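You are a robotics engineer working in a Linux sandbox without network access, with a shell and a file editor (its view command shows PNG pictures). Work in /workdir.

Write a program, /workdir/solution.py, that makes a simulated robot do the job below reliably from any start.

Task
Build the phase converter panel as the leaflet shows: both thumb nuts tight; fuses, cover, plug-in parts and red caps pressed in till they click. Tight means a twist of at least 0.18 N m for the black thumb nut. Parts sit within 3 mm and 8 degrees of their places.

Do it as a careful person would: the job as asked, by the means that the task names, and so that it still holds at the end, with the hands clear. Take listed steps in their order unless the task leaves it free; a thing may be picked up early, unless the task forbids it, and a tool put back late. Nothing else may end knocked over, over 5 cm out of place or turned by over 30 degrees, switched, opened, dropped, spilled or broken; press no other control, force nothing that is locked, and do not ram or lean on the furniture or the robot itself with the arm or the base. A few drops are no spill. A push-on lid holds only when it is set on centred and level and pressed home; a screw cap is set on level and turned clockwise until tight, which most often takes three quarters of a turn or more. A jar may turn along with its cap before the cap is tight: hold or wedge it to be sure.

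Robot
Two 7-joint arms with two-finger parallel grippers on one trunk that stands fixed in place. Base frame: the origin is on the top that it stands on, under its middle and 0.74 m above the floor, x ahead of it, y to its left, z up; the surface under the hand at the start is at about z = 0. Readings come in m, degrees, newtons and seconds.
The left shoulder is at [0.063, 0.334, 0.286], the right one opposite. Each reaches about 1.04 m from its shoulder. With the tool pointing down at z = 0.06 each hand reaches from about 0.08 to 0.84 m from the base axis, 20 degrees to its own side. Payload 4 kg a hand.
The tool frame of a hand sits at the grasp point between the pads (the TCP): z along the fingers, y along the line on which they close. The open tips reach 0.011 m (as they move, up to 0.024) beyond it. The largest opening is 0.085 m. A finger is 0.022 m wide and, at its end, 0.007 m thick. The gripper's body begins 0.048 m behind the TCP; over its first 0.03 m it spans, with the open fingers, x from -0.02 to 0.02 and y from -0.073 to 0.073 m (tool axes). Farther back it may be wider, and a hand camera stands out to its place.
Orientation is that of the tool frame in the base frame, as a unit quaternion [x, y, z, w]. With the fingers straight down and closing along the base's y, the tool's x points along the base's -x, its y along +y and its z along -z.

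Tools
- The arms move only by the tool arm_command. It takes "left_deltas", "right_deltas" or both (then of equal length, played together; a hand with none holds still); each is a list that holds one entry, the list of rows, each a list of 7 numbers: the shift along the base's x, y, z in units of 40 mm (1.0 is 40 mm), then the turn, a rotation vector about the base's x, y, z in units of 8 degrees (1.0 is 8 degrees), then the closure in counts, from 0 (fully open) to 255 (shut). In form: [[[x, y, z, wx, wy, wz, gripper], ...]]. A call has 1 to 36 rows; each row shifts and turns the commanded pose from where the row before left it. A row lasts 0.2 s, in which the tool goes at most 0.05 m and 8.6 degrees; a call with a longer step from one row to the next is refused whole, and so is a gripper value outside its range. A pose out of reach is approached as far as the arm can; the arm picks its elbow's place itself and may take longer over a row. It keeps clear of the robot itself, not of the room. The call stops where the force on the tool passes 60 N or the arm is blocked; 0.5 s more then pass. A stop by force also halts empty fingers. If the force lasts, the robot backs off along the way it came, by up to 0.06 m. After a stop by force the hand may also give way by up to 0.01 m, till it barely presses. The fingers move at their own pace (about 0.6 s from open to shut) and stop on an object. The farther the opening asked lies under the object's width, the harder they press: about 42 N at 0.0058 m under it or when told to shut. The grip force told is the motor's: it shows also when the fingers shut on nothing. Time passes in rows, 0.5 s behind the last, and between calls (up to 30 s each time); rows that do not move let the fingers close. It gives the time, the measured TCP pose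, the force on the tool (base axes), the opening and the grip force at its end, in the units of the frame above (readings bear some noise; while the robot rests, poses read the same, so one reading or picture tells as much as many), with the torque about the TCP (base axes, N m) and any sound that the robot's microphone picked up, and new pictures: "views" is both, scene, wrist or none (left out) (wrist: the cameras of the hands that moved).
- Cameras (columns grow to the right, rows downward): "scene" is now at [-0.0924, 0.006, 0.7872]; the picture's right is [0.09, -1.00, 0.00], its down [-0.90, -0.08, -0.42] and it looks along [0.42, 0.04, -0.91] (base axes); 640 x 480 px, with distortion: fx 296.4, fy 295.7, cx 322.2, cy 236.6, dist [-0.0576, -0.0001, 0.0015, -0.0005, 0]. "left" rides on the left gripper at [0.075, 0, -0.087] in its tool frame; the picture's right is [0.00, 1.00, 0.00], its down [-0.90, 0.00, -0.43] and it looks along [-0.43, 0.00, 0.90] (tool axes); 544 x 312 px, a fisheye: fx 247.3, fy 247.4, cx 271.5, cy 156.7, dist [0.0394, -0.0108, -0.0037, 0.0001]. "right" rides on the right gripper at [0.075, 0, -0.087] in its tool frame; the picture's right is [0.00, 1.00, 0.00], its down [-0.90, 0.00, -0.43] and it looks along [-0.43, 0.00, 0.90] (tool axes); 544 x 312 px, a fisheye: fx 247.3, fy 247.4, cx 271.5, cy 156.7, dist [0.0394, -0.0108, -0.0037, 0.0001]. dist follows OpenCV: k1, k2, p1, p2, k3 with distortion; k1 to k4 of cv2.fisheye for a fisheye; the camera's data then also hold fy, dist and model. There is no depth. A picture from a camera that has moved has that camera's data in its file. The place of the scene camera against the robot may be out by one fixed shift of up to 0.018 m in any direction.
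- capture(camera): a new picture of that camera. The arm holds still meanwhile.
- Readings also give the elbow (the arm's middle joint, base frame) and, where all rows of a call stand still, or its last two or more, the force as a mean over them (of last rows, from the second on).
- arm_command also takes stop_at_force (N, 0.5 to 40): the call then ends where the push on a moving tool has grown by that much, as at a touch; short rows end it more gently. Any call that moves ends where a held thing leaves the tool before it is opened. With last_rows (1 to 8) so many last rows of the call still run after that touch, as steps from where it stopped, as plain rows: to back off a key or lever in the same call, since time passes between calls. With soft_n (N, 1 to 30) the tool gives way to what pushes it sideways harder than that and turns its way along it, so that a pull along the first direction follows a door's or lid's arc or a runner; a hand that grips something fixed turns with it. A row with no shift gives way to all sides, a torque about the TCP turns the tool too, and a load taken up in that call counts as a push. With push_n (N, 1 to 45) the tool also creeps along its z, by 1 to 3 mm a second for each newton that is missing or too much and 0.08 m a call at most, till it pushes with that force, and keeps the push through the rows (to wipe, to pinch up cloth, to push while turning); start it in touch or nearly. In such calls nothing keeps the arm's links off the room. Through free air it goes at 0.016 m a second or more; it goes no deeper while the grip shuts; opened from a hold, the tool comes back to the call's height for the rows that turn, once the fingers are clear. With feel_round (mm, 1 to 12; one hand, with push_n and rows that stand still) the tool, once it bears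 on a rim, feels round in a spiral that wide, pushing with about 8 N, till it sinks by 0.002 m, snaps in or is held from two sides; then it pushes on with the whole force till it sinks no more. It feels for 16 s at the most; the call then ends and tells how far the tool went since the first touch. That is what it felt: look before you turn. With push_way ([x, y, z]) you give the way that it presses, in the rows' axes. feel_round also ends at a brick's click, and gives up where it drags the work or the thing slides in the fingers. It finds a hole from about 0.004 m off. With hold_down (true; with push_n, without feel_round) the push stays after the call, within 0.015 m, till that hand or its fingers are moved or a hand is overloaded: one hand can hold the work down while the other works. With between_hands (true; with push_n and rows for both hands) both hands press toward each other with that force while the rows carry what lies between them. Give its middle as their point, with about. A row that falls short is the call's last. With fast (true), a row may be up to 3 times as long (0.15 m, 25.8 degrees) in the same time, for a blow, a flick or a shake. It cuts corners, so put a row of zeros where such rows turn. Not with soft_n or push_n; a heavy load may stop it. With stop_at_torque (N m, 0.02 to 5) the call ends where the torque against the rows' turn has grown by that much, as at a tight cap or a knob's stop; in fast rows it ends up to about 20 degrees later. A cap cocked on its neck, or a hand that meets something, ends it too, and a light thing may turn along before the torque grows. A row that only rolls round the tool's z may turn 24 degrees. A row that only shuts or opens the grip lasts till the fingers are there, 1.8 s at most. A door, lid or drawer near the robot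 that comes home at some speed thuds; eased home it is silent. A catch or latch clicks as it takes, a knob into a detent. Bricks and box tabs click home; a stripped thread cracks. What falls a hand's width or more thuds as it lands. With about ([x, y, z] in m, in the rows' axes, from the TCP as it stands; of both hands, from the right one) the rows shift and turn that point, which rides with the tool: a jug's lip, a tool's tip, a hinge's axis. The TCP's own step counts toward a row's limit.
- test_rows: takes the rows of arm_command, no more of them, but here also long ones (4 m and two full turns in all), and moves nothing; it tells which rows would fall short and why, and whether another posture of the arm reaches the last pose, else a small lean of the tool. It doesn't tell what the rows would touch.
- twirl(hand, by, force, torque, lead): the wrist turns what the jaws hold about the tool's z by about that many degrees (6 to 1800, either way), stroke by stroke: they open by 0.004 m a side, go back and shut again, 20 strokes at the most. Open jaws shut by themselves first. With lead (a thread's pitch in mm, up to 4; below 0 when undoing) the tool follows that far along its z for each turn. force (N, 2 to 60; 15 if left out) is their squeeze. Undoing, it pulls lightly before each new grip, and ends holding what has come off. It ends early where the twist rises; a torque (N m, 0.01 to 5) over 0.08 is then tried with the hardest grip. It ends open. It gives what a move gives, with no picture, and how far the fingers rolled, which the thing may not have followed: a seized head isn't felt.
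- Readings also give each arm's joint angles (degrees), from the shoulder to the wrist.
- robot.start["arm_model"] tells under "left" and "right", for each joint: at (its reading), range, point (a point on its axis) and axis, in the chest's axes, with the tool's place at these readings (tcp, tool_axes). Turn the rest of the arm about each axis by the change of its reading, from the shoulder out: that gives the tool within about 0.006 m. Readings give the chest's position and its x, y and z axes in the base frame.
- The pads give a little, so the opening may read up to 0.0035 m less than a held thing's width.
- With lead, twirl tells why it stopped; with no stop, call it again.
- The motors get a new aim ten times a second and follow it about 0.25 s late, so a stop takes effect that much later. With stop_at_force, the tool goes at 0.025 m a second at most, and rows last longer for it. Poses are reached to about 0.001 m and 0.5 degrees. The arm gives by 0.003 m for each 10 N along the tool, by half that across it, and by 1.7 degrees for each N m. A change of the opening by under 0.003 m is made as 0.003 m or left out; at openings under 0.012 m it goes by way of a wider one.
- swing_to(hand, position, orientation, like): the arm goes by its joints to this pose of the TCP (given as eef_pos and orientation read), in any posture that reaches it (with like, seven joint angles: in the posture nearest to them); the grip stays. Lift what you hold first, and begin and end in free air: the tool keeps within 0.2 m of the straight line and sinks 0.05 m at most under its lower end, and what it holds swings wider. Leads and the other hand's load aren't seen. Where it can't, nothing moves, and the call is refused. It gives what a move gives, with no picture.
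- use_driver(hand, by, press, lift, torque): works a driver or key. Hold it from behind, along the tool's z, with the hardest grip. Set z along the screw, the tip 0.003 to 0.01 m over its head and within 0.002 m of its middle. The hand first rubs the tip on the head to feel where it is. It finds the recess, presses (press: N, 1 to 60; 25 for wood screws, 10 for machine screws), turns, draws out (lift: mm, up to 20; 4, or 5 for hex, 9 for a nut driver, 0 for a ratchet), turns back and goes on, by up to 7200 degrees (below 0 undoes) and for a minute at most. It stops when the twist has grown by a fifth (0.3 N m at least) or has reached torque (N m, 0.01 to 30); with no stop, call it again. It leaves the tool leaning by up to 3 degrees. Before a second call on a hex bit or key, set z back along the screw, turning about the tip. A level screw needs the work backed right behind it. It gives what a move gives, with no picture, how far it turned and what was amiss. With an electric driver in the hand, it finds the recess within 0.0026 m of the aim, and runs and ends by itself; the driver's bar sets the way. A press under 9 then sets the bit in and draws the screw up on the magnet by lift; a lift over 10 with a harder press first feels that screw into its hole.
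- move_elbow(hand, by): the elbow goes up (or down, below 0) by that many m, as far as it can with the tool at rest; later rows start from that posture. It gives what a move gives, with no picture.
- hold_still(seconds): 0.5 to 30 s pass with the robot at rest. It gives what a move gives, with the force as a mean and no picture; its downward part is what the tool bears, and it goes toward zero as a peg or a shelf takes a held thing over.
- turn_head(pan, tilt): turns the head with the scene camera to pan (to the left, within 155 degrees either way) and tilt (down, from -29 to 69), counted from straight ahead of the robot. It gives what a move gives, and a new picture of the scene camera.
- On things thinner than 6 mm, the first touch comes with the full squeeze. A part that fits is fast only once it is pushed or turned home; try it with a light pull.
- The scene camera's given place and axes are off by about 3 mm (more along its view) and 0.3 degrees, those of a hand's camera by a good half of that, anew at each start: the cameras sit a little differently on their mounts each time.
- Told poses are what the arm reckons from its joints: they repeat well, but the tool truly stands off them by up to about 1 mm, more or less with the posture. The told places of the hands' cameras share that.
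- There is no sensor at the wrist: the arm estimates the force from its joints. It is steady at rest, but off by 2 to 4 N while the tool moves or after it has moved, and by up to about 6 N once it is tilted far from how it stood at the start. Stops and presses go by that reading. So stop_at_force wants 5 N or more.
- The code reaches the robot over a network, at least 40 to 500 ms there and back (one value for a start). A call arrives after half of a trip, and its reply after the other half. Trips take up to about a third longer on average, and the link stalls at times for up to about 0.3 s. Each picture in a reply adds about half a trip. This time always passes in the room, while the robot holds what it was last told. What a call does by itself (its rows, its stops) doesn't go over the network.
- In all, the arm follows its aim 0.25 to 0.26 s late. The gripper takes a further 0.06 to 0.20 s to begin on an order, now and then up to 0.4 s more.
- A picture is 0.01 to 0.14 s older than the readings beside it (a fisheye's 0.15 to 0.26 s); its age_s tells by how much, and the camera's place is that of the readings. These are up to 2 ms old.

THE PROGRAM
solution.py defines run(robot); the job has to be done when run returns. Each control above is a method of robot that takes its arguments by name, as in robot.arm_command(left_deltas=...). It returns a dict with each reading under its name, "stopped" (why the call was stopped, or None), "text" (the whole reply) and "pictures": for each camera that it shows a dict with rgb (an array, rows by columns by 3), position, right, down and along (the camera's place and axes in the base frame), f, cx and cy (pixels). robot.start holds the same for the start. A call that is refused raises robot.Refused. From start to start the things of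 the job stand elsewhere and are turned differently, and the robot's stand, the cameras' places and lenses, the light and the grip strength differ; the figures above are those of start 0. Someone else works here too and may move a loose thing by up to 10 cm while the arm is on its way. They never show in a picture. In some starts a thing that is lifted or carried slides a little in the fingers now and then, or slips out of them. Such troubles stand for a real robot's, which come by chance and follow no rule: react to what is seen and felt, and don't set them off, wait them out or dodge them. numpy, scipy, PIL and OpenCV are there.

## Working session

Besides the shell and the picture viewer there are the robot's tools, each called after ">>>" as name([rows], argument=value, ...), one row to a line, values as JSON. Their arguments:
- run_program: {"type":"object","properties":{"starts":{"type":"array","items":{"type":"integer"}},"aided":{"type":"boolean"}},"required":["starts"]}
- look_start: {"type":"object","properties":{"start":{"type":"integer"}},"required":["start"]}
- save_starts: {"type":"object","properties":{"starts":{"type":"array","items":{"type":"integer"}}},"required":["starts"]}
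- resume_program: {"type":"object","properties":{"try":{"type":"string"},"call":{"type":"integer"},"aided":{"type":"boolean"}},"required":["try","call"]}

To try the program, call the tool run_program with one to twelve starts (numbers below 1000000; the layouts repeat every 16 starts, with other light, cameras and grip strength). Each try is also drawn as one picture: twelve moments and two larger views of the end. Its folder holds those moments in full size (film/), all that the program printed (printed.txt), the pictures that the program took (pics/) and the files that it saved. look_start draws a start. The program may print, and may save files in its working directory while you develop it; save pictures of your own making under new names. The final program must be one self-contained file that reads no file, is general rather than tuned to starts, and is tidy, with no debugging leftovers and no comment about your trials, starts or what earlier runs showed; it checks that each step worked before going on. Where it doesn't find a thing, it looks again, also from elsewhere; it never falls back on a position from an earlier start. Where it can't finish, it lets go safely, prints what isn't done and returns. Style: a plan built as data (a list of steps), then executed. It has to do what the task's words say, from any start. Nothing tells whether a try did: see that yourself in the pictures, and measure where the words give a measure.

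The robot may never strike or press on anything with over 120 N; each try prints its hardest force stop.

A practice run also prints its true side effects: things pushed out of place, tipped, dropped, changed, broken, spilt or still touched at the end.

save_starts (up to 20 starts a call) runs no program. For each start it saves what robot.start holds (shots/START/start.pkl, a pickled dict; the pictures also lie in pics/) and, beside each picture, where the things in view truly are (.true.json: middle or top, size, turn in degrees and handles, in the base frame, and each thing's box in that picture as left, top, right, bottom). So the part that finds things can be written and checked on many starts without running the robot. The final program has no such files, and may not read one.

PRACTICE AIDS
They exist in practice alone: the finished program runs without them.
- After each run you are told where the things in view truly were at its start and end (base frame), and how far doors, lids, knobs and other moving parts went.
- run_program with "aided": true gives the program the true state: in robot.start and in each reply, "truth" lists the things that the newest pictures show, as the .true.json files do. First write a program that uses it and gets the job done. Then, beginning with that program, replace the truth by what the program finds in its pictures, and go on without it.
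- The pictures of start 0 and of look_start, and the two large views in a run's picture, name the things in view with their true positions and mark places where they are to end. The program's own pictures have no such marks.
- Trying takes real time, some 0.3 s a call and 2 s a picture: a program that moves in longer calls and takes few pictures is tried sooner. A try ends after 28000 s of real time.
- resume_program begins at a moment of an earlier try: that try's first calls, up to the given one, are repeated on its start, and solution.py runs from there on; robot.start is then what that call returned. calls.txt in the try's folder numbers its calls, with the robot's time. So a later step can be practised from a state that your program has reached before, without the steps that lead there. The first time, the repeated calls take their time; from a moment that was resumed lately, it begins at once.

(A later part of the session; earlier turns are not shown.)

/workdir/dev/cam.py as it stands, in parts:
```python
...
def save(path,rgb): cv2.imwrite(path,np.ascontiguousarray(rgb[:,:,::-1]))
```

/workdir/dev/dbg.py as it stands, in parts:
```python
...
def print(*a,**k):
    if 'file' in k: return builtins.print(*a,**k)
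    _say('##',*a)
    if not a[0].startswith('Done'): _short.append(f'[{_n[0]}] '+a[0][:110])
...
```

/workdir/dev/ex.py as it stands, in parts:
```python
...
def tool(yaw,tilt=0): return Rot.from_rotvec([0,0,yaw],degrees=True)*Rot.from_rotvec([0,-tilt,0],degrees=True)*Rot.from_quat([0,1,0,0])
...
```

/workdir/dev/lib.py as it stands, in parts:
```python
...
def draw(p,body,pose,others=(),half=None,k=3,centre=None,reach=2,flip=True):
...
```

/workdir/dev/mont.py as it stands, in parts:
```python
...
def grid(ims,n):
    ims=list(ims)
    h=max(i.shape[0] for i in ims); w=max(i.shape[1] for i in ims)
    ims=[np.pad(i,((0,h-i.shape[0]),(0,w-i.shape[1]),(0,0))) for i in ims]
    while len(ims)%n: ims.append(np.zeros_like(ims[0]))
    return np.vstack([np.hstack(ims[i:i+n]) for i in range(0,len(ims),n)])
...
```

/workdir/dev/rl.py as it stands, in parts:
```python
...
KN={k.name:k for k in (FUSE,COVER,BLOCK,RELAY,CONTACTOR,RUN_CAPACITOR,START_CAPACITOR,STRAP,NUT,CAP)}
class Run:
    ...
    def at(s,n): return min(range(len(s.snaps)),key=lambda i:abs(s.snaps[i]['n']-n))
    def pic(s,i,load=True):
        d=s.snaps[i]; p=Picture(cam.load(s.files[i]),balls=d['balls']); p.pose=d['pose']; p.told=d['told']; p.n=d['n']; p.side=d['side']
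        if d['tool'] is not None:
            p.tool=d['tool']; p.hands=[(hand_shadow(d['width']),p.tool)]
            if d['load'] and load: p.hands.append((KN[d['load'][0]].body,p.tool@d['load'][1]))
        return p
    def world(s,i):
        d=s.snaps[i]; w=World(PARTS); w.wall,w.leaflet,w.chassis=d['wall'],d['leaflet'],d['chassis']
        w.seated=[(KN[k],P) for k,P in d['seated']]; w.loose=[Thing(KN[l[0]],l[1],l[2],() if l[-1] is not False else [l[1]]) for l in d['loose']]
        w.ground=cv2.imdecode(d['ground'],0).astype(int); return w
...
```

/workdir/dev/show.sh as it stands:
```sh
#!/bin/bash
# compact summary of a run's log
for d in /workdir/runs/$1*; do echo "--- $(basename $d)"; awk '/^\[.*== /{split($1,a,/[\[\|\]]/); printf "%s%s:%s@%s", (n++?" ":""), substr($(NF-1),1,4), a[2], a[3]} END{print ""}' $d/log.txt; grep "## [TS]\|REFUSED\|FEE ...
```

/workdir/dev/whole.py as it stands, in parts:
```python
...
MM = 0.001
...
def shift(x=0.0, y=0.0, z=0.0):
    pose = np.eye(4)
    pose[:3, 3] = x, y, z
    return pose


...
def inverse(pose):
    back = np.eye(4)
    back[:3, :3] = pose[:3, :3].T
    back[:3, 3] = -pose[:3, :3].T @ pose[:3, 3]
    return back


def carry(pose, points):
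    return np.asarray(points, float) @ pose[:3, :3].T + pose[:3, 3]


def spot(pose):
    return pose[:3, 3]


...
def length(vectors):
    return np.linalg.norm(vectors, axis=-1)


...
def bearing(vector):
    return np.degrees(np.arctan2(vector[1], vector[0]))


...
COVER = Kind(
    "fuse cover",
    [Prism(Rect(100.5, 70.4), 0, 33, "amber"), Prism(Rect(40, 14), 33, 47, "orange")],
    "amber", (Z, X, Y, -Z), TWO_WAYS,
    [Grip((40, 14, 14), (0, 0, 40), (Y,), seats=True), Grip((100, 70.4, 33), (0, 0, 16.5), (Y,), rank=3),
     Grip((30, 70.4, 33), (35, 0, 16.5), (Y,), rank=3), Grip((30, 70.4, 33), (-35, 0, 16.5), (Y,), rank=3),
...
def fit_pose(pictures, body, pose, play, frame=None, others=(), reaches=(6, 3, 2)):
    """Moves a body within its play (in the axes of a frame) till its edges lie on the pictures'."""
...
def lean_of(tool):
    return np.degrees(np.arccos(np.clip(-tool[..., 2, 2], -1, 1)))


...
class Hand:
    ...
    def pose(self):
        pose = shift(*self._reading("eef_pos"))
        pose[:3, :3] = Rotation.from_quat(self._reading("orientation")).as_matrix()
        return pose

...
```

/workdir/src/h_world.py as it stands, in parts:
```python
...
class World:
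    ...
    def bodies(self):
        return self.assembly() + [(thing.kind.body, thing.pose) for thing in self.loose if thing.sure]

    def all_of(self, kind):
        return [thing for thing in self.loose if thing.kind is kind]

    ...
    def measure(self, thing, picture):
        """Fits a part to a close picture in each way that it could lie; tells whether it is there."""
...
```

>>> run_program(starts=[32,33,36,37,39,44], aided=true)

```text
start 32: the program ran to its end; ended at 1728 s after 668 calls; force stops 0; side effects: none; picture: runs/021_start32/film.png
truly, at the start (base frame, m): panel chassis middle [0.227, 0.116, 0.056], turned 170.0 degrees; run capacitor middle [0.416, 0.409, 0.044], turned 158.0 degrees; start capacitor middle [0.438, 0.24, 0.044], turned 170.0 degrees; run capacitor middle [0.193, 0.492, 0.044], turned 58.0 degrees; brown clamp strap middle [0.329, 0.421, 0.016], turned -93.0 degrees; red terminal cap middle [0.263, 0.34, 0.009], turned -121.0 degrees; red terminal cap middle [0.477, 0.315, 0.009], turned -150.0 degrees; red terminal cap middle [0.341, 0.594, 0.009], turned -172.0 degrees; black thumb nut middle [0.345, -0.045, 0.008], turned 164.0 degrees; black thumb nut middle [0.493, -0.133, 0.008], turned -134.0 degrees; white contactor middle [0.459, -0.394, 0.022], turned 39.0 degrees; blue start relay middle [0.375, -0.118, 0.017], turned -35.0 degrees; green terminal block middle [0.485, -0.265, 0.01], turned 127.0 degrees; cartridge fuse middle [0.126, -0.239, 0.007], turned 150.0 degrees; cartridge fuse middle [0.13, -0.081, 0.007], turned 116.0 degrees; cartridge fuse middle [0.474, 0.001, 0.007], turned -79.0 degrees
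truly, at the end (base frame, m): panel chassis middle [0.227, 0.116, 0.056], turned 170.0 degrees; run capacitor middle [0.27, 0.061, 0.074], turned 13.0 degrees; start capacitor middle [0.219, 0.07, 0.074], turned 173.0 degrees; run capacitor middle [0.168, 0.08, 0.074], turned 48.0 degrees; brown clamp strap middle [0.219, 0.07, 0.1], turned -10.0 degrees; red terminal cap middle [0.27, 0.061, 0.114], turned -117.0 degrees; red terminal cap middle [0.219, 0.07, 0.114], turned -116.0 degrees; red terminal cap middle [0.168, 0.08, 0.114], turned -164.0 degrees; black thumb nut middle [0.321, 0.052, 0.112], turned 148.0 degrees; black thumb nut middle [0.117, 0.089, 0.112], turned 41.0 degrees; white contactor middle [0.345, 0.135, 0.061], turned 170.0 degrees; blue start relay middle [0.282, 0.147, 0.056], turned 170.0 degrees; green terminal block middle [0.111, 0.177, 0.047], turned 170.0 degrees; orange fuse cover middle [0.191, 0.163, 0.054], turned -10.0 degrees; brass foot plate middle [0.08, -0.67, 0.008], turned -90.0 degrees; brass thumb nut middle [0.195, -0.669, 0.007], turned 90.0 degrees
seated 16, 83 pictures, 1722s real, cpu 43s
[33] Trying again: the fuse cannot be set in as it is held.
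[323] Trying again: the fingers did not close on the blue relay as they should.
[389] Trying again: the white contactor slipped out of the fingers.

start 33: the program ran to its end; ended at 1865 s after 650 calls; force stops 0; side effects: none; picture: runs/021_start33/film.png
truly, at the start (base frame, m): panel chassis middle [0.112, 0.163, 0.056], turned 179.0 degrees; run capacitor middle [0.233, 0.301, 0.044], turned -76.0 degrees; start capacitor middle [0.404, 0.428, 0.044], turned 99.0 degrees; run capacitor middle [0.343, 0.296, 0.044], turned 46.0 degrees; brown clamp strap middle [0.157, 0.394, 0.016], turned -96.0 degrees; red terminal cap middle [0.392, 0.605, 0.009], turned 56.0 degrees; red terminal cap middle [0.362, 0.144, 0.009], turned 177.0 degrees; red terminal cap middle [0.536, 0.461, 0.009], turned -103.0 degrees; black thumb nut middle [0.308, -0.126, 0.008], turned -108.0 degrees; black thumb nut middle [0.349, 0.095, 0.008], turned 119.0 degrees; white contactor middle [0.403, 0.018, 0.022], turned 74.0 degrees; blue start relay middle [0.511, -0.147, 0.017], turned 111.0 degrees; green terminal block middle [0.435, -0.082, 0.01], turned -41.0 degrees; cartridge fuse middle [0.4, -0.174, 0.007], turned -38.0 degrees; cartridge fuse middle [0.307, -0.254, 0.007], turned -109.0 degrees; cartridge fuse middle [0.508, -0.218, 0.007], turned 139.0 degrees
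truly, at the end (base frame, m): panel chassis middle [0.112, 0.163, 0.056], turned 179.0 degrees; run capacitor middle [0.163, 0.117, 0.074], turned 28.0 degrees; start capacitor middle [0.111, 0.117, 0.074], turned 128.0 degrees; run capacitor middle [0.059, 0.118, 0.074], turned 47.0 degrees; brown clamp strap middle [0.111, 0.118, 0.1], turned 179.0 degrees; red terminal cap middle [0.059, 0.118, 0.114], turned -123.0 degrees; red terminal cap middle [0.163, 0.117, 0.114], turned 56.0 degrees; red terminal cap middle [0.111, 0.117, 0.114], turned -66.0 degrees; black thumb nut middle [0.007, 0.119, 0.112], turned -146.0 degrees; black thumb nut middle [0.215, 0.115, 0.112], turned 52.0 degrees; white contactor middle [0.225, 0.201, 0.061], turned 179.0 degrees; blue start relay middle [0.161, 0.202, 0.056], turned 179.0 degrees; green terminal block middle [-0.012, 0.206, 0.047], turned 179.0 degrees; orange fuse cover middle [0.069, 0.204, 0.054], turned 179.0 degrees; brass baluster middle [0.225, -0.67, 0.03], turned -90.0 degrees; brass thumb nut middle [0.145, -0.619, 0.007], turned 90.0 degrees
seated 16, 74 pictures, 1830s real, cpu 49s

start 36: the program ran to its end; ended at 1703 s after 619 calls; force stops 0; side effects: none; picture: runs/021_start36/film.png
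truly, at the start (base frame, m): panel chassis middle [0.242, -0.098, 0.056], turned -46.0 degrees; run capacitor middle [0.541, 0.184, 0.044], turned 143.0 degrees; start capacitor middle [0.364, 0.248, 0.044], turned -158.0 degrees; run capacitor middle [0.48, 0.358, 0.044], turned 95.0 degrees; brown clamp strap middle [0.285, 0.224, 0.016], turned -94.0 degrees; red terminal cap middle [0.213, 0.239, 0.009], turned 166.0 degrees; red terminal cap middle [0.409, 0.331, 0.009], turned 169.0 degrees; red terminal cap middle [0.449, 0.154, 0.009], turned 120.0 degrees; black thumb nut middle [0.148, -0.382, 0.008], turned 2.0 degrees; black thumb nut middle [0.488, -0.226, 0.008], turned 82.0 degrees; white contactor middle [0.437, -0.33, 0.022], turned -70.0 degrees; blue start relay middle [0.362, -0.353, 0.017], turned 90.0 degrees; green terminal block middle [0.532, -0.36, 0.01], turned -84.0 degrees; cartridge fuse middle [0.377, -0.416, 0.007], turned 17.0 degrees; cartridge fuse middle [0.549, -0.471, 0.007], turned -88.0 degrees; cartridge fuse middle [0.455, -0.121, 0.007], turned -63.0 degrees
truly, at the end (base frame, m): panel chassis middle [0.242, -0.098, 0.056], turned -46.0 degrees; run capacitor middle [0.239, -0.028, 0.074], turned 22.0 degrees; start capacitor middle [0.276, -0.066, 0.074], turned 43.0 degrees; run capacitor middle [0.312, -0.104, 0.074], turned 94.0 degrees; brown clamp strap middle [0.275, -0.066, 0.1], turned 134.0 degrees; red terminal cap middle [0.276, -0.066, 0.114], turned -14.0 degrees; red terminal cap middle [0.312, -0.104, 0.114], turned -14.0 degrees; red terminal cap middle [0.239, -0.028, 0.114], turned 77.0 degrees; black thumb nut middle [0.348, -0.14, 0.112], turned 61.0 degrees; black thumb nut middle [0.203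, 0.009, 0.112], turned 83.0 degrees; white contactor middle [0.136, -0.045, 0.061], turned -46.0 degrees; blue start relay middle [0.18, -0.091, 0.056], turned -46.0 degrees; green terminal block middle [0.301, -0.215, 0.047], turned -46.0 degrees; orange fuse cover middle [0.244, -0.157, 0.054], turned -46.0 degrees; red hose plug middle [0.24, 0.554, 0.007], turned -137.0 degrees; brass thumb nut middle [0.195, -0.813, 0.007], turned 90.0 degrees
seated 16, 82 pictures, 1734s real, cpu 48s
[33] Trying again: the fingers did not close on the fuse as they should.

start 37: the program ran to its end; ended at 1687 s after 609 calls; force stops 0; side effects: none; picture: runs/021_start37/film.png
truly, at the start (base frame, m): panel chassis middle [0.315, -0.05, 0.056], turned -90.0 degrees; run capacitor middle [0.516, 0.32, 0.044], turned 138.0 degrees; start capacitor middle [0.474, -0.002, 0.044], turned -162.0 degrees; run capacitor middle [0.15, 0.3, 0.044], turned -152.0 degrees; brown clamp strap middle [0.32, 0.278, 0.016], turned -97.0 degrees; red terminal cap middle [0.447, -0.191, 0.009], turned -48.0 degrees; red terminal cap middle [0.418, 0.194, 0.009], turned -48.0 degrees; red terminal cap middle [0.111, 0.058, 0.009], turned 35.0 degrees; black thumb nut middle [0.447, -0.093, 0.008], turned -2.0 degrees; black thumb nut middle [0.128, -0.089, 0.008], turned -85.0 degrees; white contactor middle [0.17, -0.33, 0.022], turned 145.0 degrees; blue start relay middle [0.365, -0.371, 0.017], turned 88.0 degrees; green terminal block middle [0.488, -0.379, 0.01], turned -58.0 degrees; cartridge fuse middle [0.379, -0.268, 0.007], turned -118.0 degrees; cartridge fuse middle [0.494, -0.072, 0.007], turned 17.0 degrees; cartridge fuse middle [0.18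, -0.092, 0.007], turned -25.0 degrees
truly, at the end (base frame, m): panel chassis middle [0.315, -0.05, 0.056], turned -90.0 degrees; run capacitor middle [0.361, -0.101, 0.074], turned 138.0 degrees; start capacitor middle [0.362, -0.049, 0.074], turned 74.0 degrees; run capacitor middle [0.361, 0.002, 0.074], turned -127.0 degrees; brown clamp strap middle [0.362, -0.05, 0.1], turned -90.0 degrees; red terminal cap middle [0.361, 0.002, 0.114], turned 52.0 degrees; red terminal cap middle [0.361, -0.101, 0.114], turned -50.0 degrees; red terminal cap middle [0.362, -0.049, 0.114], turned -61.0 degrees; black thumb nut middle [0.361, 0.054, 0.112], turned -3.0 degrees; black thumb nut middle [0.361, -0.154, 0.112], turned 58.0 degrees; white contactor middle [0.275, 0.062, 0.061], turned -90.0 degrees; blue start relay middle [0.275, -0.002, 0.056], turned -89.0 degrees; green terminal block middle [0.275, -0.175, 0.047], turned -90.0 degrees; orange fuse cover middle [0.275, -0.094, 0.054], turned 89.0 degrees; red hose plug middle [0.24, 0.604, 0.007], turned -137.0 degrees; brass thumb nut middle [0.195, -0.763, 0.007], turned 90.0 degrees
seated 16, 78 pictures, 1770s real, cpu 56s

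start 39: the program ran to its end; ended at 1535 s after 590 calls; force stops 0; side effects: none; picture: runs/021_start39/film.png
truly, at the start (base frame, m): panel chassis middle [0.317, -0.047, 0.056], turned -89.0 degrees; run capacitor middle [0.356, 0.297, 0.044], turned -72.0 degrees; start capacitor middle [0.177, 0.109, 0.044], turned 179.0 degrees; run capacitor middle [0.435, 0.428, 0.044], turned 100.0 degrees; brown clamp strap middle [0.224, 0.274, 0.016], turned -100.0 degrees; red terminal cap middle [0.456, -0.129, 0.009], turned 169.0 degrees; red terminal cap middle [0.456, 0.191, 0.009], turned -43.0 degrees; red terminal cap middle [0.459, 0.288, 0.009], turned 110.0 degrees; black thumb nut middle [0.454, -0.466, 0.008], turned -162.0 degrees; black thumb nut middle [0.461, -0.188, 0.008], turned 17.0 degrees; white contactor middle [0.461, -0.046, 0.022], turned -60.0 degrees; blue start relay middle [0.415, -0.382, 0.017], turned 116.0 degrees; green terminal block middle [0.357, -0.466, 0.01], turned -131.0 degrees; cartridge fuse middle [0.375, -0.274, 0.007], turned -67.0 degrees; cartridge fuse middle [0.116, -0.23, 0.007], turned 46.0 degrees; cartridge fuse middle [0.194, -0.173, 0.007], turned -11.0 degrees
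truly, at the end (base frame, m): panel chassis middle [0.317, -0.047, 0.056], turned -89.0 degrees; run capacitor middle [0.362, 0.006, 0.074], turned -42.0 degrees; start capacitor middle [0.363, -0.046, 0.074], turned -178.0 degrees; run capacitor middle [0.364, -0.098, 0.074], turned 100.0 degrees; brown clamp strap middle [0.363, -0.046, 0.1], turned -89.0 degrees; red terminal cap middle [0.362, 0.006, 0.114], turned -116.0 degrees; red terminal cap middle [0.363, -0.046, 0.114], turned -43.0 degrees; red terminal cap middle [0.364, -0.098, 0.114], turned -100.0 degrees; black thumb nut middle [0.364, -0.15, 0.112], turned 30.0 degrees; black thumb nut middle [0.361, 0.058, 0.112], turned -5.0 degrees; white contactor middle [0.275, 0.064, 0.061], turned -89.0 degrees; blue start relay middle [0.276, 0.0, 0.056], turned -89.0 degrees; green terminal block middle [0.278, -0.172, 0.047], turned -89.0 degrees; orange fuse cover middle [0.277, -0.091, 0.054], turned -90.0 degrees; red hose plug middle [0.24, 0.604, 0.007], turned -137.0 degrees; brass thumb nut middle [0.195, -0.763, 0.007], turned 90.0 degrees
seated 16, 76 pictures, 1577s real, cpu 44s
[162] Trying again: the fuse cover slipped out of the fingers.

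start 44: the program ran to its end; ended at 1866 s after 666 calls; force stops 0; side effects: none; picture: runs/021_start44/film.png
truly, at the start (base frame, m): panel chassis middle [0.315, -0.1, 0.056], turned -90.0 degrees; run capacitor middle [0.468, -0.131, 0.044], turned 63.0 degrees; start capacitor middle [0.453, -0.065, 0.044], turned 83.0 degrees; run capacitor middle [0.409, 0.189, 0.044], turned 78.0 degrees; brown clamp strap middle [0.268, 0.186, 0.016], turned -114.0 degrees; red terminal cap middle [0.536, 0.208, 0.009], turned 5.0 degrees; red terminal cap middle [0.426, 0.125, 0.009], turned 151.0 degrees; red terminal cap middle [0.463, 0.066, 0.009], turned 159.0 degrees; black thumb nut middle [0.466, -0.323, 0.008], turned -161.0 degrees; black thumb nut middle [0.086, -0.256, 0.008], turned 95.0 degrees; white contactor middle [0.488, -0.394, 0.022], turned 55.0 degrees; blue start relay middle [0.409, -0.482, 0.017], turned 14.0 degrees; green terminal block middle [0.48, -0.21, 0.01], turned -76.0 degrees; cartridge fuse middle [0.176, -0.058, 0.007], turned -44.0 degrees; cartridge fuse middle [0.288, -0.502, 0.007], turned 116.0 degrees; cartridge fuse middle [0.285, -0.396, 0.011], turned -58.0 degrees
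truly, at the end (base frame, m): panel chassis middle [0.315, -0.1, 0.056], turned -90.0 degrees; run capacitor middle [0.362, -0.048, 0.074], turned 92.0 degrees; start capacitor middle [0.361, -0.1, 0.074], turned 80.0 degrees; run capacitor middle [0.362, -0.152, 0.074], turned 77.0 degrees; brown clamp strap middle [0.362, -0.1, 0.1], turned -90.0 degrees; red terminal cap middle [0.362, -0.152, 0.114], turned -10.0 degrees; red terminal cap middle [0.361, -0.1, 0.114], turned 154.0 degrees; red terminal cap middle [0.362, -0.048, 0.114], turned -83.0 degrees; black thumb nut middle [0.361, 0.004, 0.112], turned 65.0 degrees; black thumb nut middle [0.361, -0.204, 0.112], turned 37.0 degrees; white contactor middle [0.275, 0.012, 0.061], turned -90.0 degrees; blue start relay middle [0.275, -0.052, 0.056], turned -88.0 degrees; green terminal block middle [0.275, -0.225, 0.047], turned -90.0 degrees; orange fuse cover middle [0.275, -0.144, 0.054], turned -90.0 degrees; red hose plug middle [0.24, 0.554, 0.007], turned -137.0 degrees; brass thumb nut middle [0.195, -0.813, 0.007], turned 90.0 degrees
seated 16, 82 pictures, 1817s real, cpu 51s
[308] Trying again: the fingers did not close on the blue relay as they should.
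```

```bash
cd /workdir; ls runs | tail -7; dev/show.sh 021 | cut -c1-330; echo; sed -n '/== press in the first fuse/,/== press in the second/p' runs/021_start32/log.txt | cut -c1-190
```

```text
020_start28
021_start32
021_start33
021_start36
021_start37
021_start39
021_start44
--- 021_start32
fuse:23@95 fuse:70@186 fuse:136@319 cove:188@436 bloc:211@472 rela:284@621 cont:350@752 ring:441@919 ring:459@951 ring:478@982 capa:517@1064 tigh:536@1100 tigh:563@1320 cap:590@1553 cap:615@1606 cap:642@1664
[33|113] ## Trying again: the fuse cannot be set in as it is held.
[274|611]   FEEL d[0,-0.6,-5.6] r[-0,-0.2,0] -0.10000000000000009
[323|705] ## Trying again: the fingers did not close on the blue relay as they should.
[389|831] ## Trying again: the white contactor slipped out of the fingers.
--- 021_start33
fuse:26@90 fuse:56@156 fuse:81@211 cove:109@278 bloc:168@420 rela:230@569 cont:309@756 ring:387@942 ring:407@978 ring:451@1087 capa:471@1123 tigh:515@1219 tigh:542@1446 cap:573@1696 cap:596@1744 cap:623@1803
[158|410]   FEEL d[0.7,-0.5,-5.8] r[-0.1,0.1,0.3] 2.2
[220|559]   FEEL d[2.5,-1.7,-6.5] r[0.3,-0.1,-0] 0.0
[592|1740]   FEEL d[-0.5,-0.5,-8.1] r[0.9,-0.2,-0.2] 1.9
[641|1848]   FEEL d[-1.3,-0.6,-6.8] r[0.5,-0.9,0] 0.40000000000000013
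--- 021_start36
fuse:25@101 fuse:56@167 fuse:80@210 cove:127@297 bloc:156@360 rela:233@524 cont:307@693 ring:389@881 ring:407@917 ring:428@969 capa:446@1002 tigh:470@1058 tigh:497@1286 cap:543@1556 cap:566@1604 cap:587@1643
[33|123] ## Trying again: the fingers did not close on the fuse as they should.
[143|336]   FEEL d[-3.1,0,-17.1] r[-0.8,-0.5,0.4] 0.5999999999999999
[152|356]   FEEL d[-1.5,4.3,-6.6] r[-0.2,0.6,-0.3] 2.0
[297|682]   FEEL d[-1.5,0.8,-2.6] r[0.1,-0.9,-0] 2.1
[348|794]    REFUSED swing_to the robot refused a call: it found no way there; nothing moved [3,5,30,119,106,-48,108] [0.545,0.326
--- 021_start37
fuse:24@99 fuse:48@147 fuse:74@206 cove:136@330 bloc:164@404 rela:240@561 cont:296@697 ring:352@822 ring:398@935 ring:417@969 capa:436@1001 tigh:455@1034 tigh:482@1262 cap:509@1494 cap:535@1548 cap:580@1640
[105|276]    REFUSED swing_to the robot refused a call: it found no way there; nothing moved [50,55,0,54,19,95,37] [0.47,-0.009,0.
[155|394]   FEEL d[-0.2,-0.3,-5.8] r[-0.7,-1,-2.3] 9.6
[195|473]    REFUSED swing_to the robot refused a call: it found no way there; nothing moved [68,25,0,111,-83,-28,56] [0.414,0.175
[257|606]    REFUSED swing_to the robot refused a call: it found no way there; nothing moved [80,43,-0,102,-89,-35,51] [0.34,0.244
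[286|686]   FEEL d[-1.6,0.8,-2.5] r[0.4,-1.1,0.5] 0.5
[312|740]    REFUSED swing_to the robot refused a call: it found no way there; nothing moved [58,25,0,98,86,-23,-8] [0.319,0.317,0
[367|864]    REFUSED swing_to the robot refused a call: it found no way there; nothing moved [65,51,-0,55,10,62,142] [0.398,0.277,
[527|1540]   FEEL d[-1.1,2,-6.6] r[-1.9,-1.2,-1.7] 6.1
[572|1632]   FEEL d[-0.6,2.3,-7.3] r[-1.2,-0.8,-1.6] 6.8
[598|1675]   FEEL d[-0.6,0.6,-8.3] r[-0.8,-0.9,-0.2] 1.1
--- 021_start39
fuse:24@96 fuse:50@145 fuse:72@178 cove:120@282 bloc:187@455 rela:237@546 cont:301@672 ring:376@816 ring:395@848 ring:414@878 capa:433@911 tigh:455@951 tigh:482@1174 cap:510@1410 cap:534@1443 cap:556@1474
[162|391] ## Trying again: the fuse cover slipped out of the fingers.
[183|450]   FEEL d[-0.1,-0.8,-6.4] r[0.6,0,-0.2] 1.7999999999999998
--- 021_start44
fuse:24@100 fuse:46@148 fuse:88@248 cove:130@332 bloc:184@473 rela:268@662 cont:340@851 ring:424@1069 ring:442@1101 ring:460@1130 capa:479@1163 tigh:504@1213 tigh:534@1458 cap:586@1739 cap:612@1783 cap:636@1818
[308|763] ## Trying again: the fingers did not close on the blue relay as they should.
[333|842]   FEEL d[1.1,1.2,-4.3] r[-0.6,-0.1,1.3] 7.2

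[23|95] == press in the first fuse 69s
[23|95]  plan fuse ('left', 0, '4.2', 'seat') 0.2s
[23|95]  travel left [128,-82,126] lean 0 q [-81,28,0,107,-0,45,58] cost 4.2
[25|100]   measure True fuse [129,-81,7] up[1, 0, 0] z-154 moved [0,0,0] best 0.92/42 of 3 doubts 0 [('cartridge fu', '[1,-0,0]', 0)]
[25|100]  plan fuse ('left', 0, '5.3', 'seat') 0.2s
[29|108]   down False d[-0,0.1,-0.4] r[0.1,-0.2,-0.1] F 1.2
[31|110]   took 13.7 14.0
[31|110]  travel left [222,157,156] lean 0 q [-47,5,0,135,0,40,54] cost 2.6
[33|113]   in hand 0.87 0.88/26 d[-0.3,0.1,-0.3] r[0,-0.1,0.1]
[33|113]   chassis 0.77/1285 d[-0.5,0.2,0] r[0,0,-0]
[33|113] ## Trying again: the fuse cannot be set in as it is held.
[33|113]  travel left [590,430,126] lean 0 q [11,41,0,82,0,57,-19] cost 0.0
[33|113]    path ['[-46,-4,-0,127,-0,57,54]', '[11,36,-0,77,0,66,-19]', '[11,41,0,82,0,57,-19]'] 0.2s
[37|122]   in hand 0.90 0.91/24 d[0,0,-0.1] r[0,-0.1,0.1]
[40|128]    ! arm_command stopped in row 4 (left hand): TOUCHi None 
[40|128]   down True d[0,-0.7,2.3] r[0.1,-0.1,0] F 1.7
[43|131]  plan fuse ('right', 0, '0.4', 'seat') 0.2s
[43|131]  travel left [116,645,380] lean 0 q [80,1,-0,92,0,87,-90] cost 0.0
[45|136]  travel right [474,-0,126] lean 0 q [39,40,0,84,0,56,-160] cost 0.4
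[45|136]    path ['[-63,0,-18,88,-0,92,89]', '[39,37,0,82,-0,60,-160]', '[39,40,0,84,0,56,-160]'] 0.2s
[50|153]   measure True fuse [474,1,7] up[1, 0, 0] z11 moved [0,-0,-0] best 0.90/39 of 5 doubts 0 [('cartridge fu', '[0,0,0]', 0)]
[50|153]  plan fuse ('right', 0, '0.0', 'seat') 0.1s
[54|161]   down False d[0.1,-0.2,0.1] r[-0,0.2,0] F 0.6
[56|163]   took 13.7 14.0
[56|163]  travel right [222,157,156] lean 0 q [72,35,0,86,0,59,-8] cost 0.0
[58|172]   in hand 0.85 0.91/25 d[-0.5,0.1,-0.4] r[0,-0.1,0.1]
[58|172]   chassis 0.75/1055 d[0.7,-0.7,0] r[0,-0,0.1]
[61|178]    ! arm_command stopped in row 4 (right hand): TOUCH None 
[61|178]   down True d[-0.2,0.4,9.3] r[-0.1,-0.1,-0.1] F 0.0
[66|182]    ! arm_command None snap 
[66|182]   push True 5.3:0 5.3:4 5.3:8 5.3:14 3.4:14 -0.0:14
[70|186]   seated True 0.77/49 d[-0.3,0.5,-0.7] r[-0,0,0.2] chassis 0.75/1148 d[-0.1,-0.1,0] r[0,-0,-0]
[70|186] ## Done: press in the first fuse.
[70|186] == press in the second fuse 151s
```

View /workdir/runs/021_start33/film.png

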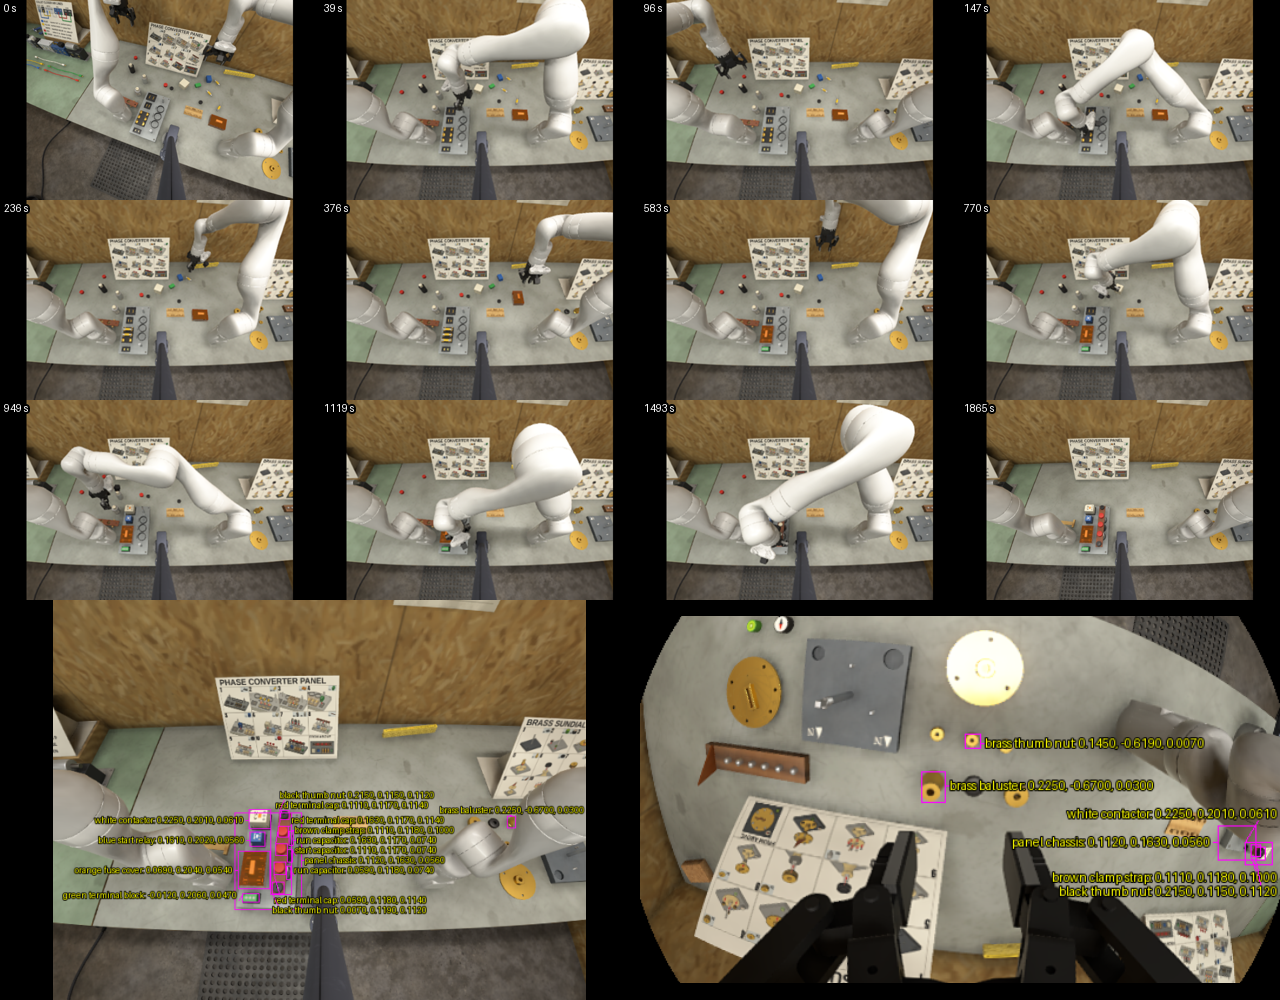

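```bash
cd /workdir; for d in runs/021*; do echo "$(basename $d) snaps: $(grep -c 'snap' $d/log.txt) pushFalse: $(grep -c 'push False' $d/log.txt) twirlTrue: $(grep -c 'twirl True' $d/log.txt) other sounds: $(grep '   ! ' $d/log.txt | grep -v 'None *$' | grep -v 'snap' | grep -v twirl | cut -c1-150 | head -3)"; done; sed -n '/== press on the fuse cover/,/== plug in the term/p' runs/021_start36/log.txt | cut -c1-170; echo; grep -h -B7 -A4 "FEEL" runs/021_start37/log.txt | tail -39 | cut -c1-170
```

```text
021_start32 snaps: 10 pushFalse: 1 twirlTrue: 4 other sounds: 
021_start33 snaps: 10 pushFalse: 0 twirlTrue: 4 other sounds: 
021_start36 snaps: 10 pushFalse: 1 twirlTrue: 4 other sounds: 
021_start37 snaps: 10 pushFalse: 0 twirlTrue: 4 other sounds: 
021_start39 snaps: 10 pushFalse: 0 twirlTrue: 4 other sounds: [162|391]    ! swing_to stopped (left hand): the held thing left the tool; the commanded pose is now the measured one thud 
021_start44 snaps: 10 pushFalse: 1 twirlTrue: 4 other sounds: 
[127|297] == press on the fuse cover 241s
[127|297]  plan fuse cove ('right', 0, '0.0', 'seat') 0.2s
[127|297]  travel right [415,20,159] lean 0 q [45,34,0,89,0,58,45] cost 0.0
[130|303]   measure True fuse cove [422,20,23] up[0, 0, 1] z148 moved [0,0,0] best 0.66/167 of 5 doubts 0 []
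[130|303]  plan fuse cove ('right', 0, '0.0', 'seat') 0.2s
[134|312]   down False d[-0.6,-0.1,-0.2] r[-0.1,0.1,-0.1] F 0.4
[136|314]   took 14.0 14.0
[136|314]  travel right [244,-158,189] lean 0 q [43,2,-0,129,-0,49,-91] cost 0.8
[138|323]   in hand 0.46 0.48/163 d[-0.8,0.1,-0.6] r[-0.1,0.4,0]
[138|323]   chassis 0.79/494 d[0.1,0.1,-0] r[-0,0,-0.1]
[141|328]    ! arm_command stopped in row 3 (right hand): TOUCH None 
[141|328]   down True d[-0.1,0,27.8] r[-0,0.1,0] F 2.1
[143|336]    ! arm_command stopped in row 2 (right hand): it sank and bears again, or is held from two sides; the commanded pose is now t None 
[143|336]   FEEL d[-3.1,0,-17.1] r[-0.8,-0.5,0.4] 0.5999999999999999
[150|343]   push False 23.8:2 6.6:7 6.6:16 6.5:20 6.3:30 6.2:36 6.0:41 5.9:49
[152|356]    ! arm_command stopped in row 2 (right hand): it sank and bears again, or is held from two sides; the commanded pose is now t snap 
[152|356]   FEEL d[-1.5,4.3,-6.6] r[-0.2,0.6,-0.3] 2.0
[156|360]   seated True 0.84/164 d[0.2,0.3,-0.5] r[0.5,-0.3,0.2] chassis 0.78/518 d[0.1,-0.1,-0] r[-0,0,0.1]
[156|360] ## Done: press on the fuse cover.
[156|360] == plug in the terminal block 314s

--
[518|1508]   down False d[-0.1,0.2,0.1] r[0.1,-0.1,-0] F 0.2
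[520|1511]   took 29.2 29.4
[520|1511]  travel left [361,2,177] lean 0 q [-47,26,0,98,-0,56,13] cost 0.0
[522|1517]   in hand 0.75 0.70/54 d[-0.5,0.4,0.3] r[-0.1,-0,-0]
[522|1517]   chassis 0.69/240 d[-0.2,-0.7,0] r[-0,0,0.1]
[525|1521]    ! arm_command stopped in row 2 (left hand): TOUCHi None 
[525|1521]   down True d[0.1,-0.3,11.9] r[0,0.1,-0.3] F -0.6
[527|1540]   FEEL d[-1.1,2,-6.6] r[-1.9,-1.2,-1.7] 6.1
[531|1544]    ! arm_command None snap 
[531|1544]   push True 8.4:-1 1.2:12 1.1:16 1.0:20 -0.1:24
[535|1548]   seated True 0.74/77 d[-0.5,0.5,-0.7] r[-1.2,-1.1,0] chassis 0.71/281 d[-0.1,-0,0] r[-0,0,0]
[535|1548] ## Done: press on the first red cap.
--
[564|1600]   took 29.2 29.4
[564|1600]  travel left [361,-50,177] lean 0 q [-52,31,0,90,-0,59,8] cost 0.0
[564|1600]    path ['[-31,30,4,95,-2,54,-134]', '[-52,31,0,90,-0,59,8]'] 0.1s
[567|1610]   in hand 0.70 0.80/50 d[-1.3,0.4,0.1] r[-0.1,0,-0]
[567|1610]   chassis 0.72/223 d[-0.2,-0.1,0] r[-0,0,-0]
[570|1613]    ! arm_command stopped in row 2 (left hand): TOUCHi None 
[570|1613]   down True d[0.6,0.1,12.2] r[-0.2,0.2,0.1] F 0.7
[572|1632]   FEEL d[-0.6,2.3,-7.3] r[-1.2,-0.8,-1.6] 6.8
[576|1636]    ! arm_command None snap 
[576|1636]   push True 8.5:1 0.8:12 0.7:16 0.5:21 -0.0:23
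[580|1640]   seated True 0.76/77 d[-0.2,0.9,-0.5] r[-1.4,-0.9,0] chassis 0.73/284 d[0.1,0.5,0] r[0,0,-0]
[580|1640] ## Done: press on the second red cap.
--
[590|1657]  travel left [361,-102,177] lean 0 q [-55,36,0,81,-0,63,5] cost 0.0
[590|1657]    path ['[-19,21,-3,112,1,47,38]', '[-55,36,0,81,-0,63,5]'] 0.1s
[593|1661]   in hand 0.78 0.76/50 d[-1,0.3,0.6] r[-0.1,-0,-0]
[593|1661]   chassis 0.74/194 d[-0.1,-0,-0] r[0,0,0]
[596|1665]    ! arm_command stopped in row 2 (left hand): TOUCHi None 
[596|1665]   down True d[0.3,-0,11.9] r[-0.1,0.1,-0] F -1.1
[598|1675]    ! arm_command stopped in row 2 (left hand): it sank and bears again, or is held from two sides; the commanded pose is now th snap 
[598|1675]   FEEL d[-0.6,0.6,-8.3] r[-0.8,-0.9,-0.2] 1.1
[598|1675]   push True 8.1:-1
[602|1679]   seated True 0.76/77 d[-0.9,0.5,-0.8] r[-1.3,-0.9,0] chassis 0.74/230 d[-0,0.2,0] r[0,0,-0]
[602|1679] ## Done: press on the third red cap.
[602|1679]  travel left [116,645,380] lean 0 q [80,1,-0,92,0,87,-90] cost 0.0
```

```bash
cd /workdir/dev; python - <<'EOF'
from rl import *
R=Run(21,36); ims=[]
i=R.at(130); p=R.pic(i); w=R.world(i+1); w0=R.world(i); t=w0.all_of(COVER)[0]; w0.measure(t,p)
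ims.append(draw(p,COVER.body,t.pose,half=90,k=3,centre=t.middle)); print(np.round(t.middle/MM,1),bearing(t.pose[:3,0]))
for dx in (-6,-3,3,6):
    f=fit_pose([p],COVER.body,t.pose@shift(dx*MM),(5,5,.3,0,0,6),None,(),(2,2)); print(dx,round(f.score,2),np.round(spot(inverse(t.pose)@f.pose)/MM,1))
i=R.at(138); p=R.pic(i,False); d=R.snaps[i]; held=d['load'][1]; w=R.world(i)
ims.append(draw(p,COVER.body,p.tool@held,half=140,k=2,centre=carry(p.tool@held,COVER.middle)))
for dx in (-9,-6,-3,0,3,6,9):
    h=shift(dx*MM)@held
    f=fit_pose([p],COVER.body,p.tool@h,(1,.3,.8,.5,.4,.5),p.tool@shift(*carry(h,COVER.middle)),w.bodies()); print(dx,round(f.score,2),np.round((spot(inverse(p.tool)@f.pose)-spot(held))/MM,1))
save('/workdir/pics/a.png',grid(ims,2))
EOF
```

```text
[414.   19.6  23.4] -0.1973681229374639
-6 0.57 [-3.6 -0.   0. ]
-3 0.56 [-3.6  0.  -0. ]
3 0.53 [ 4. -0. -0.]
6 0.64 [ 7.8 -0.  -0.1]
-9 0.77 [-7.8  0.1 -0.5]
-6 0.78 [-7.8  0.1 -0.5]
-3 0.37 [-4.7  0.1 -0.6]
0 0.46 [-0.6  0.1 -0.6]
3 0.44 [ 1.2  0.1 -0.6]
6 0.36 [ 3.2  0.1 -0.6]
9 0.37 [ 7.3  0.1 -0.6]
```

View /workdir/pics/a.png

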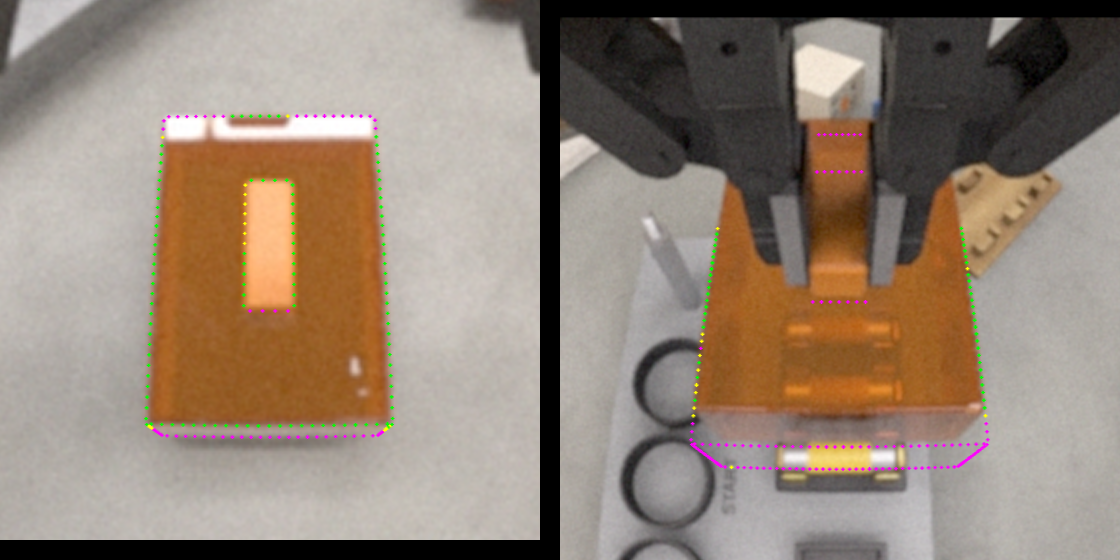

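```bash
cd /workdir/dev; cat > ih3.py <<'EOF'
from rl import *
import sys
NAME={'fuse':'fuse','fuse cover':'cover','green terminal block':'green','blue relay':'relay','white contactor':'contactor','run capacitor':'run cap','start capacitor':'start cap','clamp strap':'strap','thumb nut':'nut','red cap':'terminal cap'}
N=0; S={}
for n,st in ((20,22),(20,26),(20,17),(20,28),(17,2),(21,32),(21,33),(21,36),(21,37),(21,39),(21,44)):
    R=Run(n,st)
    for i,d in enumerate(R.snaps):
        if not d['load'] or not d['truth']: continue
        k=KN[d['load'][0]]; held=d['load'][1]; p=R.pic(i,False); w=R.world(i); N+=1
        mid=carry(p.tool@held,k.middle)
        T=[t for t in d['truth'] if NAME[k.name] in t['name'] and length(np.array(t['centre'])-mid)<0.03]
        def fit(x,z):
            h0=shift(x*MM,0,z*MM)@held
            f=fit_pose([p],k.body,p.tool@h0,(1,.3,.8,.5,.4,.5),p.tool@shift(*carry(h0,k.middle)),w.bodies()); h=inverse(p.tool)@f.pose
            return f.score,'%.2f/%.0f d%s'%(f.score,f.weight,np.round((carry(h,k.middle)-carry(held,k.middle))/MM,1).tolist())
        a=fit(0,0); S.setdefault(k.name,[]).append(a[0]); b=max(fit(x,z) for x in (-10,-5,0,5,10) for z in (0,4)) if a[0]<0.75 else a
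        tr=[(np.round(p.tool[:3,:3].T@(np.array(t['centre'])-mid)/MM,0).tolist(),t['tilt']) for t in T]
        if b[0]>a[0]+0.08 or a[0]<0.4 or any(length(np.array(t[0]))>2.9 for t in tr):
            print(st,d['n'],k.name[:9],'|',a[1],'|',b[1],'|',tr,'lean %.0f'%lean_of(p.tool))
print(N,{k:np.round(np.percentile(v,[0,10,50,90]),2).tolist() for k,v in S.items()})
EOF
time python ih3.py
```

```text
26 262 blue rela | 0.51/45 d[-0.4, 0.3, 0.8] | 0.73/44 d[-2.0, 0.2, 4.2] | [([-1.0, 0.0, 4.0], 2)] lean 48
26 354 white con | 0.00/0 d[0.0, -0.0, 0.0] | 0.00/0 d[5.0, 0.0, 4.0] | [([0.0, -1.0, -1.0], 0)] lean 48
26 378 white con | 0.88/108 d[-0.0, 0.5, 2.4] | 0.88/108 d[-0.0, 0.5, 2.4] | [([0.0, 1.0, 4.0], 0)] lean 0
28 67 fuse | 0.53/24 d[0.4, 0.2, 0.1] | 0.73/22 d[-3.4, 0.0, 4.7] | [([4.0, 0.0, -3.0], 4)] lean 15
2 290 white con | 0.17/10 d[-0.8, -0.0, -0.2] | 0.17/17 d[-5.2, 0.0, 3.8] | [([0.0, -0.0, 1.0], 0)] lean 42
2 309 white con | 0.35/69 d[0.0, 0.3, -0.0] | 0.35/69 d[0.0, 0.3, -0.0] | [([1.0, 1.0, 1.0], 0)] lean 0
32 307 blue rela | 0.93/57 d[-2.0, -0.0, 3.0] | 0.93/57 d[-2.0, -0.0, 3.0] | [([-1.0, 1.0, 3.0], 0)] lean 48
32 337 blue rela | 0.61/111 d[0.9, 0.2, 2.2] | 0.63/107 d[-0.7, 0.1, 4.0] | [([1.0, -0.0, 3.0], 1)] lean 0
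36 138 fuse cove | 0.46/165 d[-0.8, 0.1, -0.6] | 0.78/158 d[-7.7, 0.1, -0.6] | [] lean 0
36 351 white con | 0.00/0 d[-0.0, 0.0, -0.0] | 0.00/0 d[5.0, 0.0, 4.0] | [([1.0, 0.0, -1.0], 0)] lean 48
39 344 white con | 0.00/0 d[0.0, 0.0, 0.0] | 0.00/0 d[5.0, 0.0, 0.0] | [([1.0, 0.0, -0.0], 0)] lean 48
44 60 fuse | 0.52/24 d[-0.4, 0.0, -0.3] | 0.71/22 d[-4.1, 0.0, 4.4] | [([2.0, -0.0, -4.0], 5)] lean 15
44 199 green ter | 0.75/64 d[0.3, 0.5, 2.4] | 0.75/64 d[0.3, 0.5, 2.4] | [([1.0, -0.0, 3.0], 90)] lean 0
44 386 white con | 0.00/0 d[0.0, 0.0, 0.0] | 0.00/0 d[5.0, 0.0, 4.0] | [([-1.0, 0.0, -0.0], 0)] lean 48
44 411 white con | 0.87/109 d[0.4, 0.5, 2.0] | 0.87/109 d[0.4, 0.5, 2.0] | [([1.0, 1.0, 4.0], 0)] lean 0
210 {'fuse': [0.52, 0.59, 0.76, 0.85], 'fuse cover': [0.46, 0.5, 0.74, 0.91], 'green terminal block': [0.57, 0.61, 0.73, 0.84], 'blue relay': [0.46, 0.59, 0.73, 0.8], 'white contactor': [0.0, 0.0, 0.84, 0.93], 'run capacitor': [0.52, 0.55, 0.61, 0.69], 'start capacitor': [0.43, 0.47, 0.66, 0.81], 'clamp strap': [0.83, 0.83, 0.84, 0.86], 'thumb nut': [0.68, 0.72, 0.76, 0.79], 'red cap': [0.63, 0.66, 0.78, 0.82]}
real	0m16.394s
user	0m16.100s
sys	0m0.152s
```

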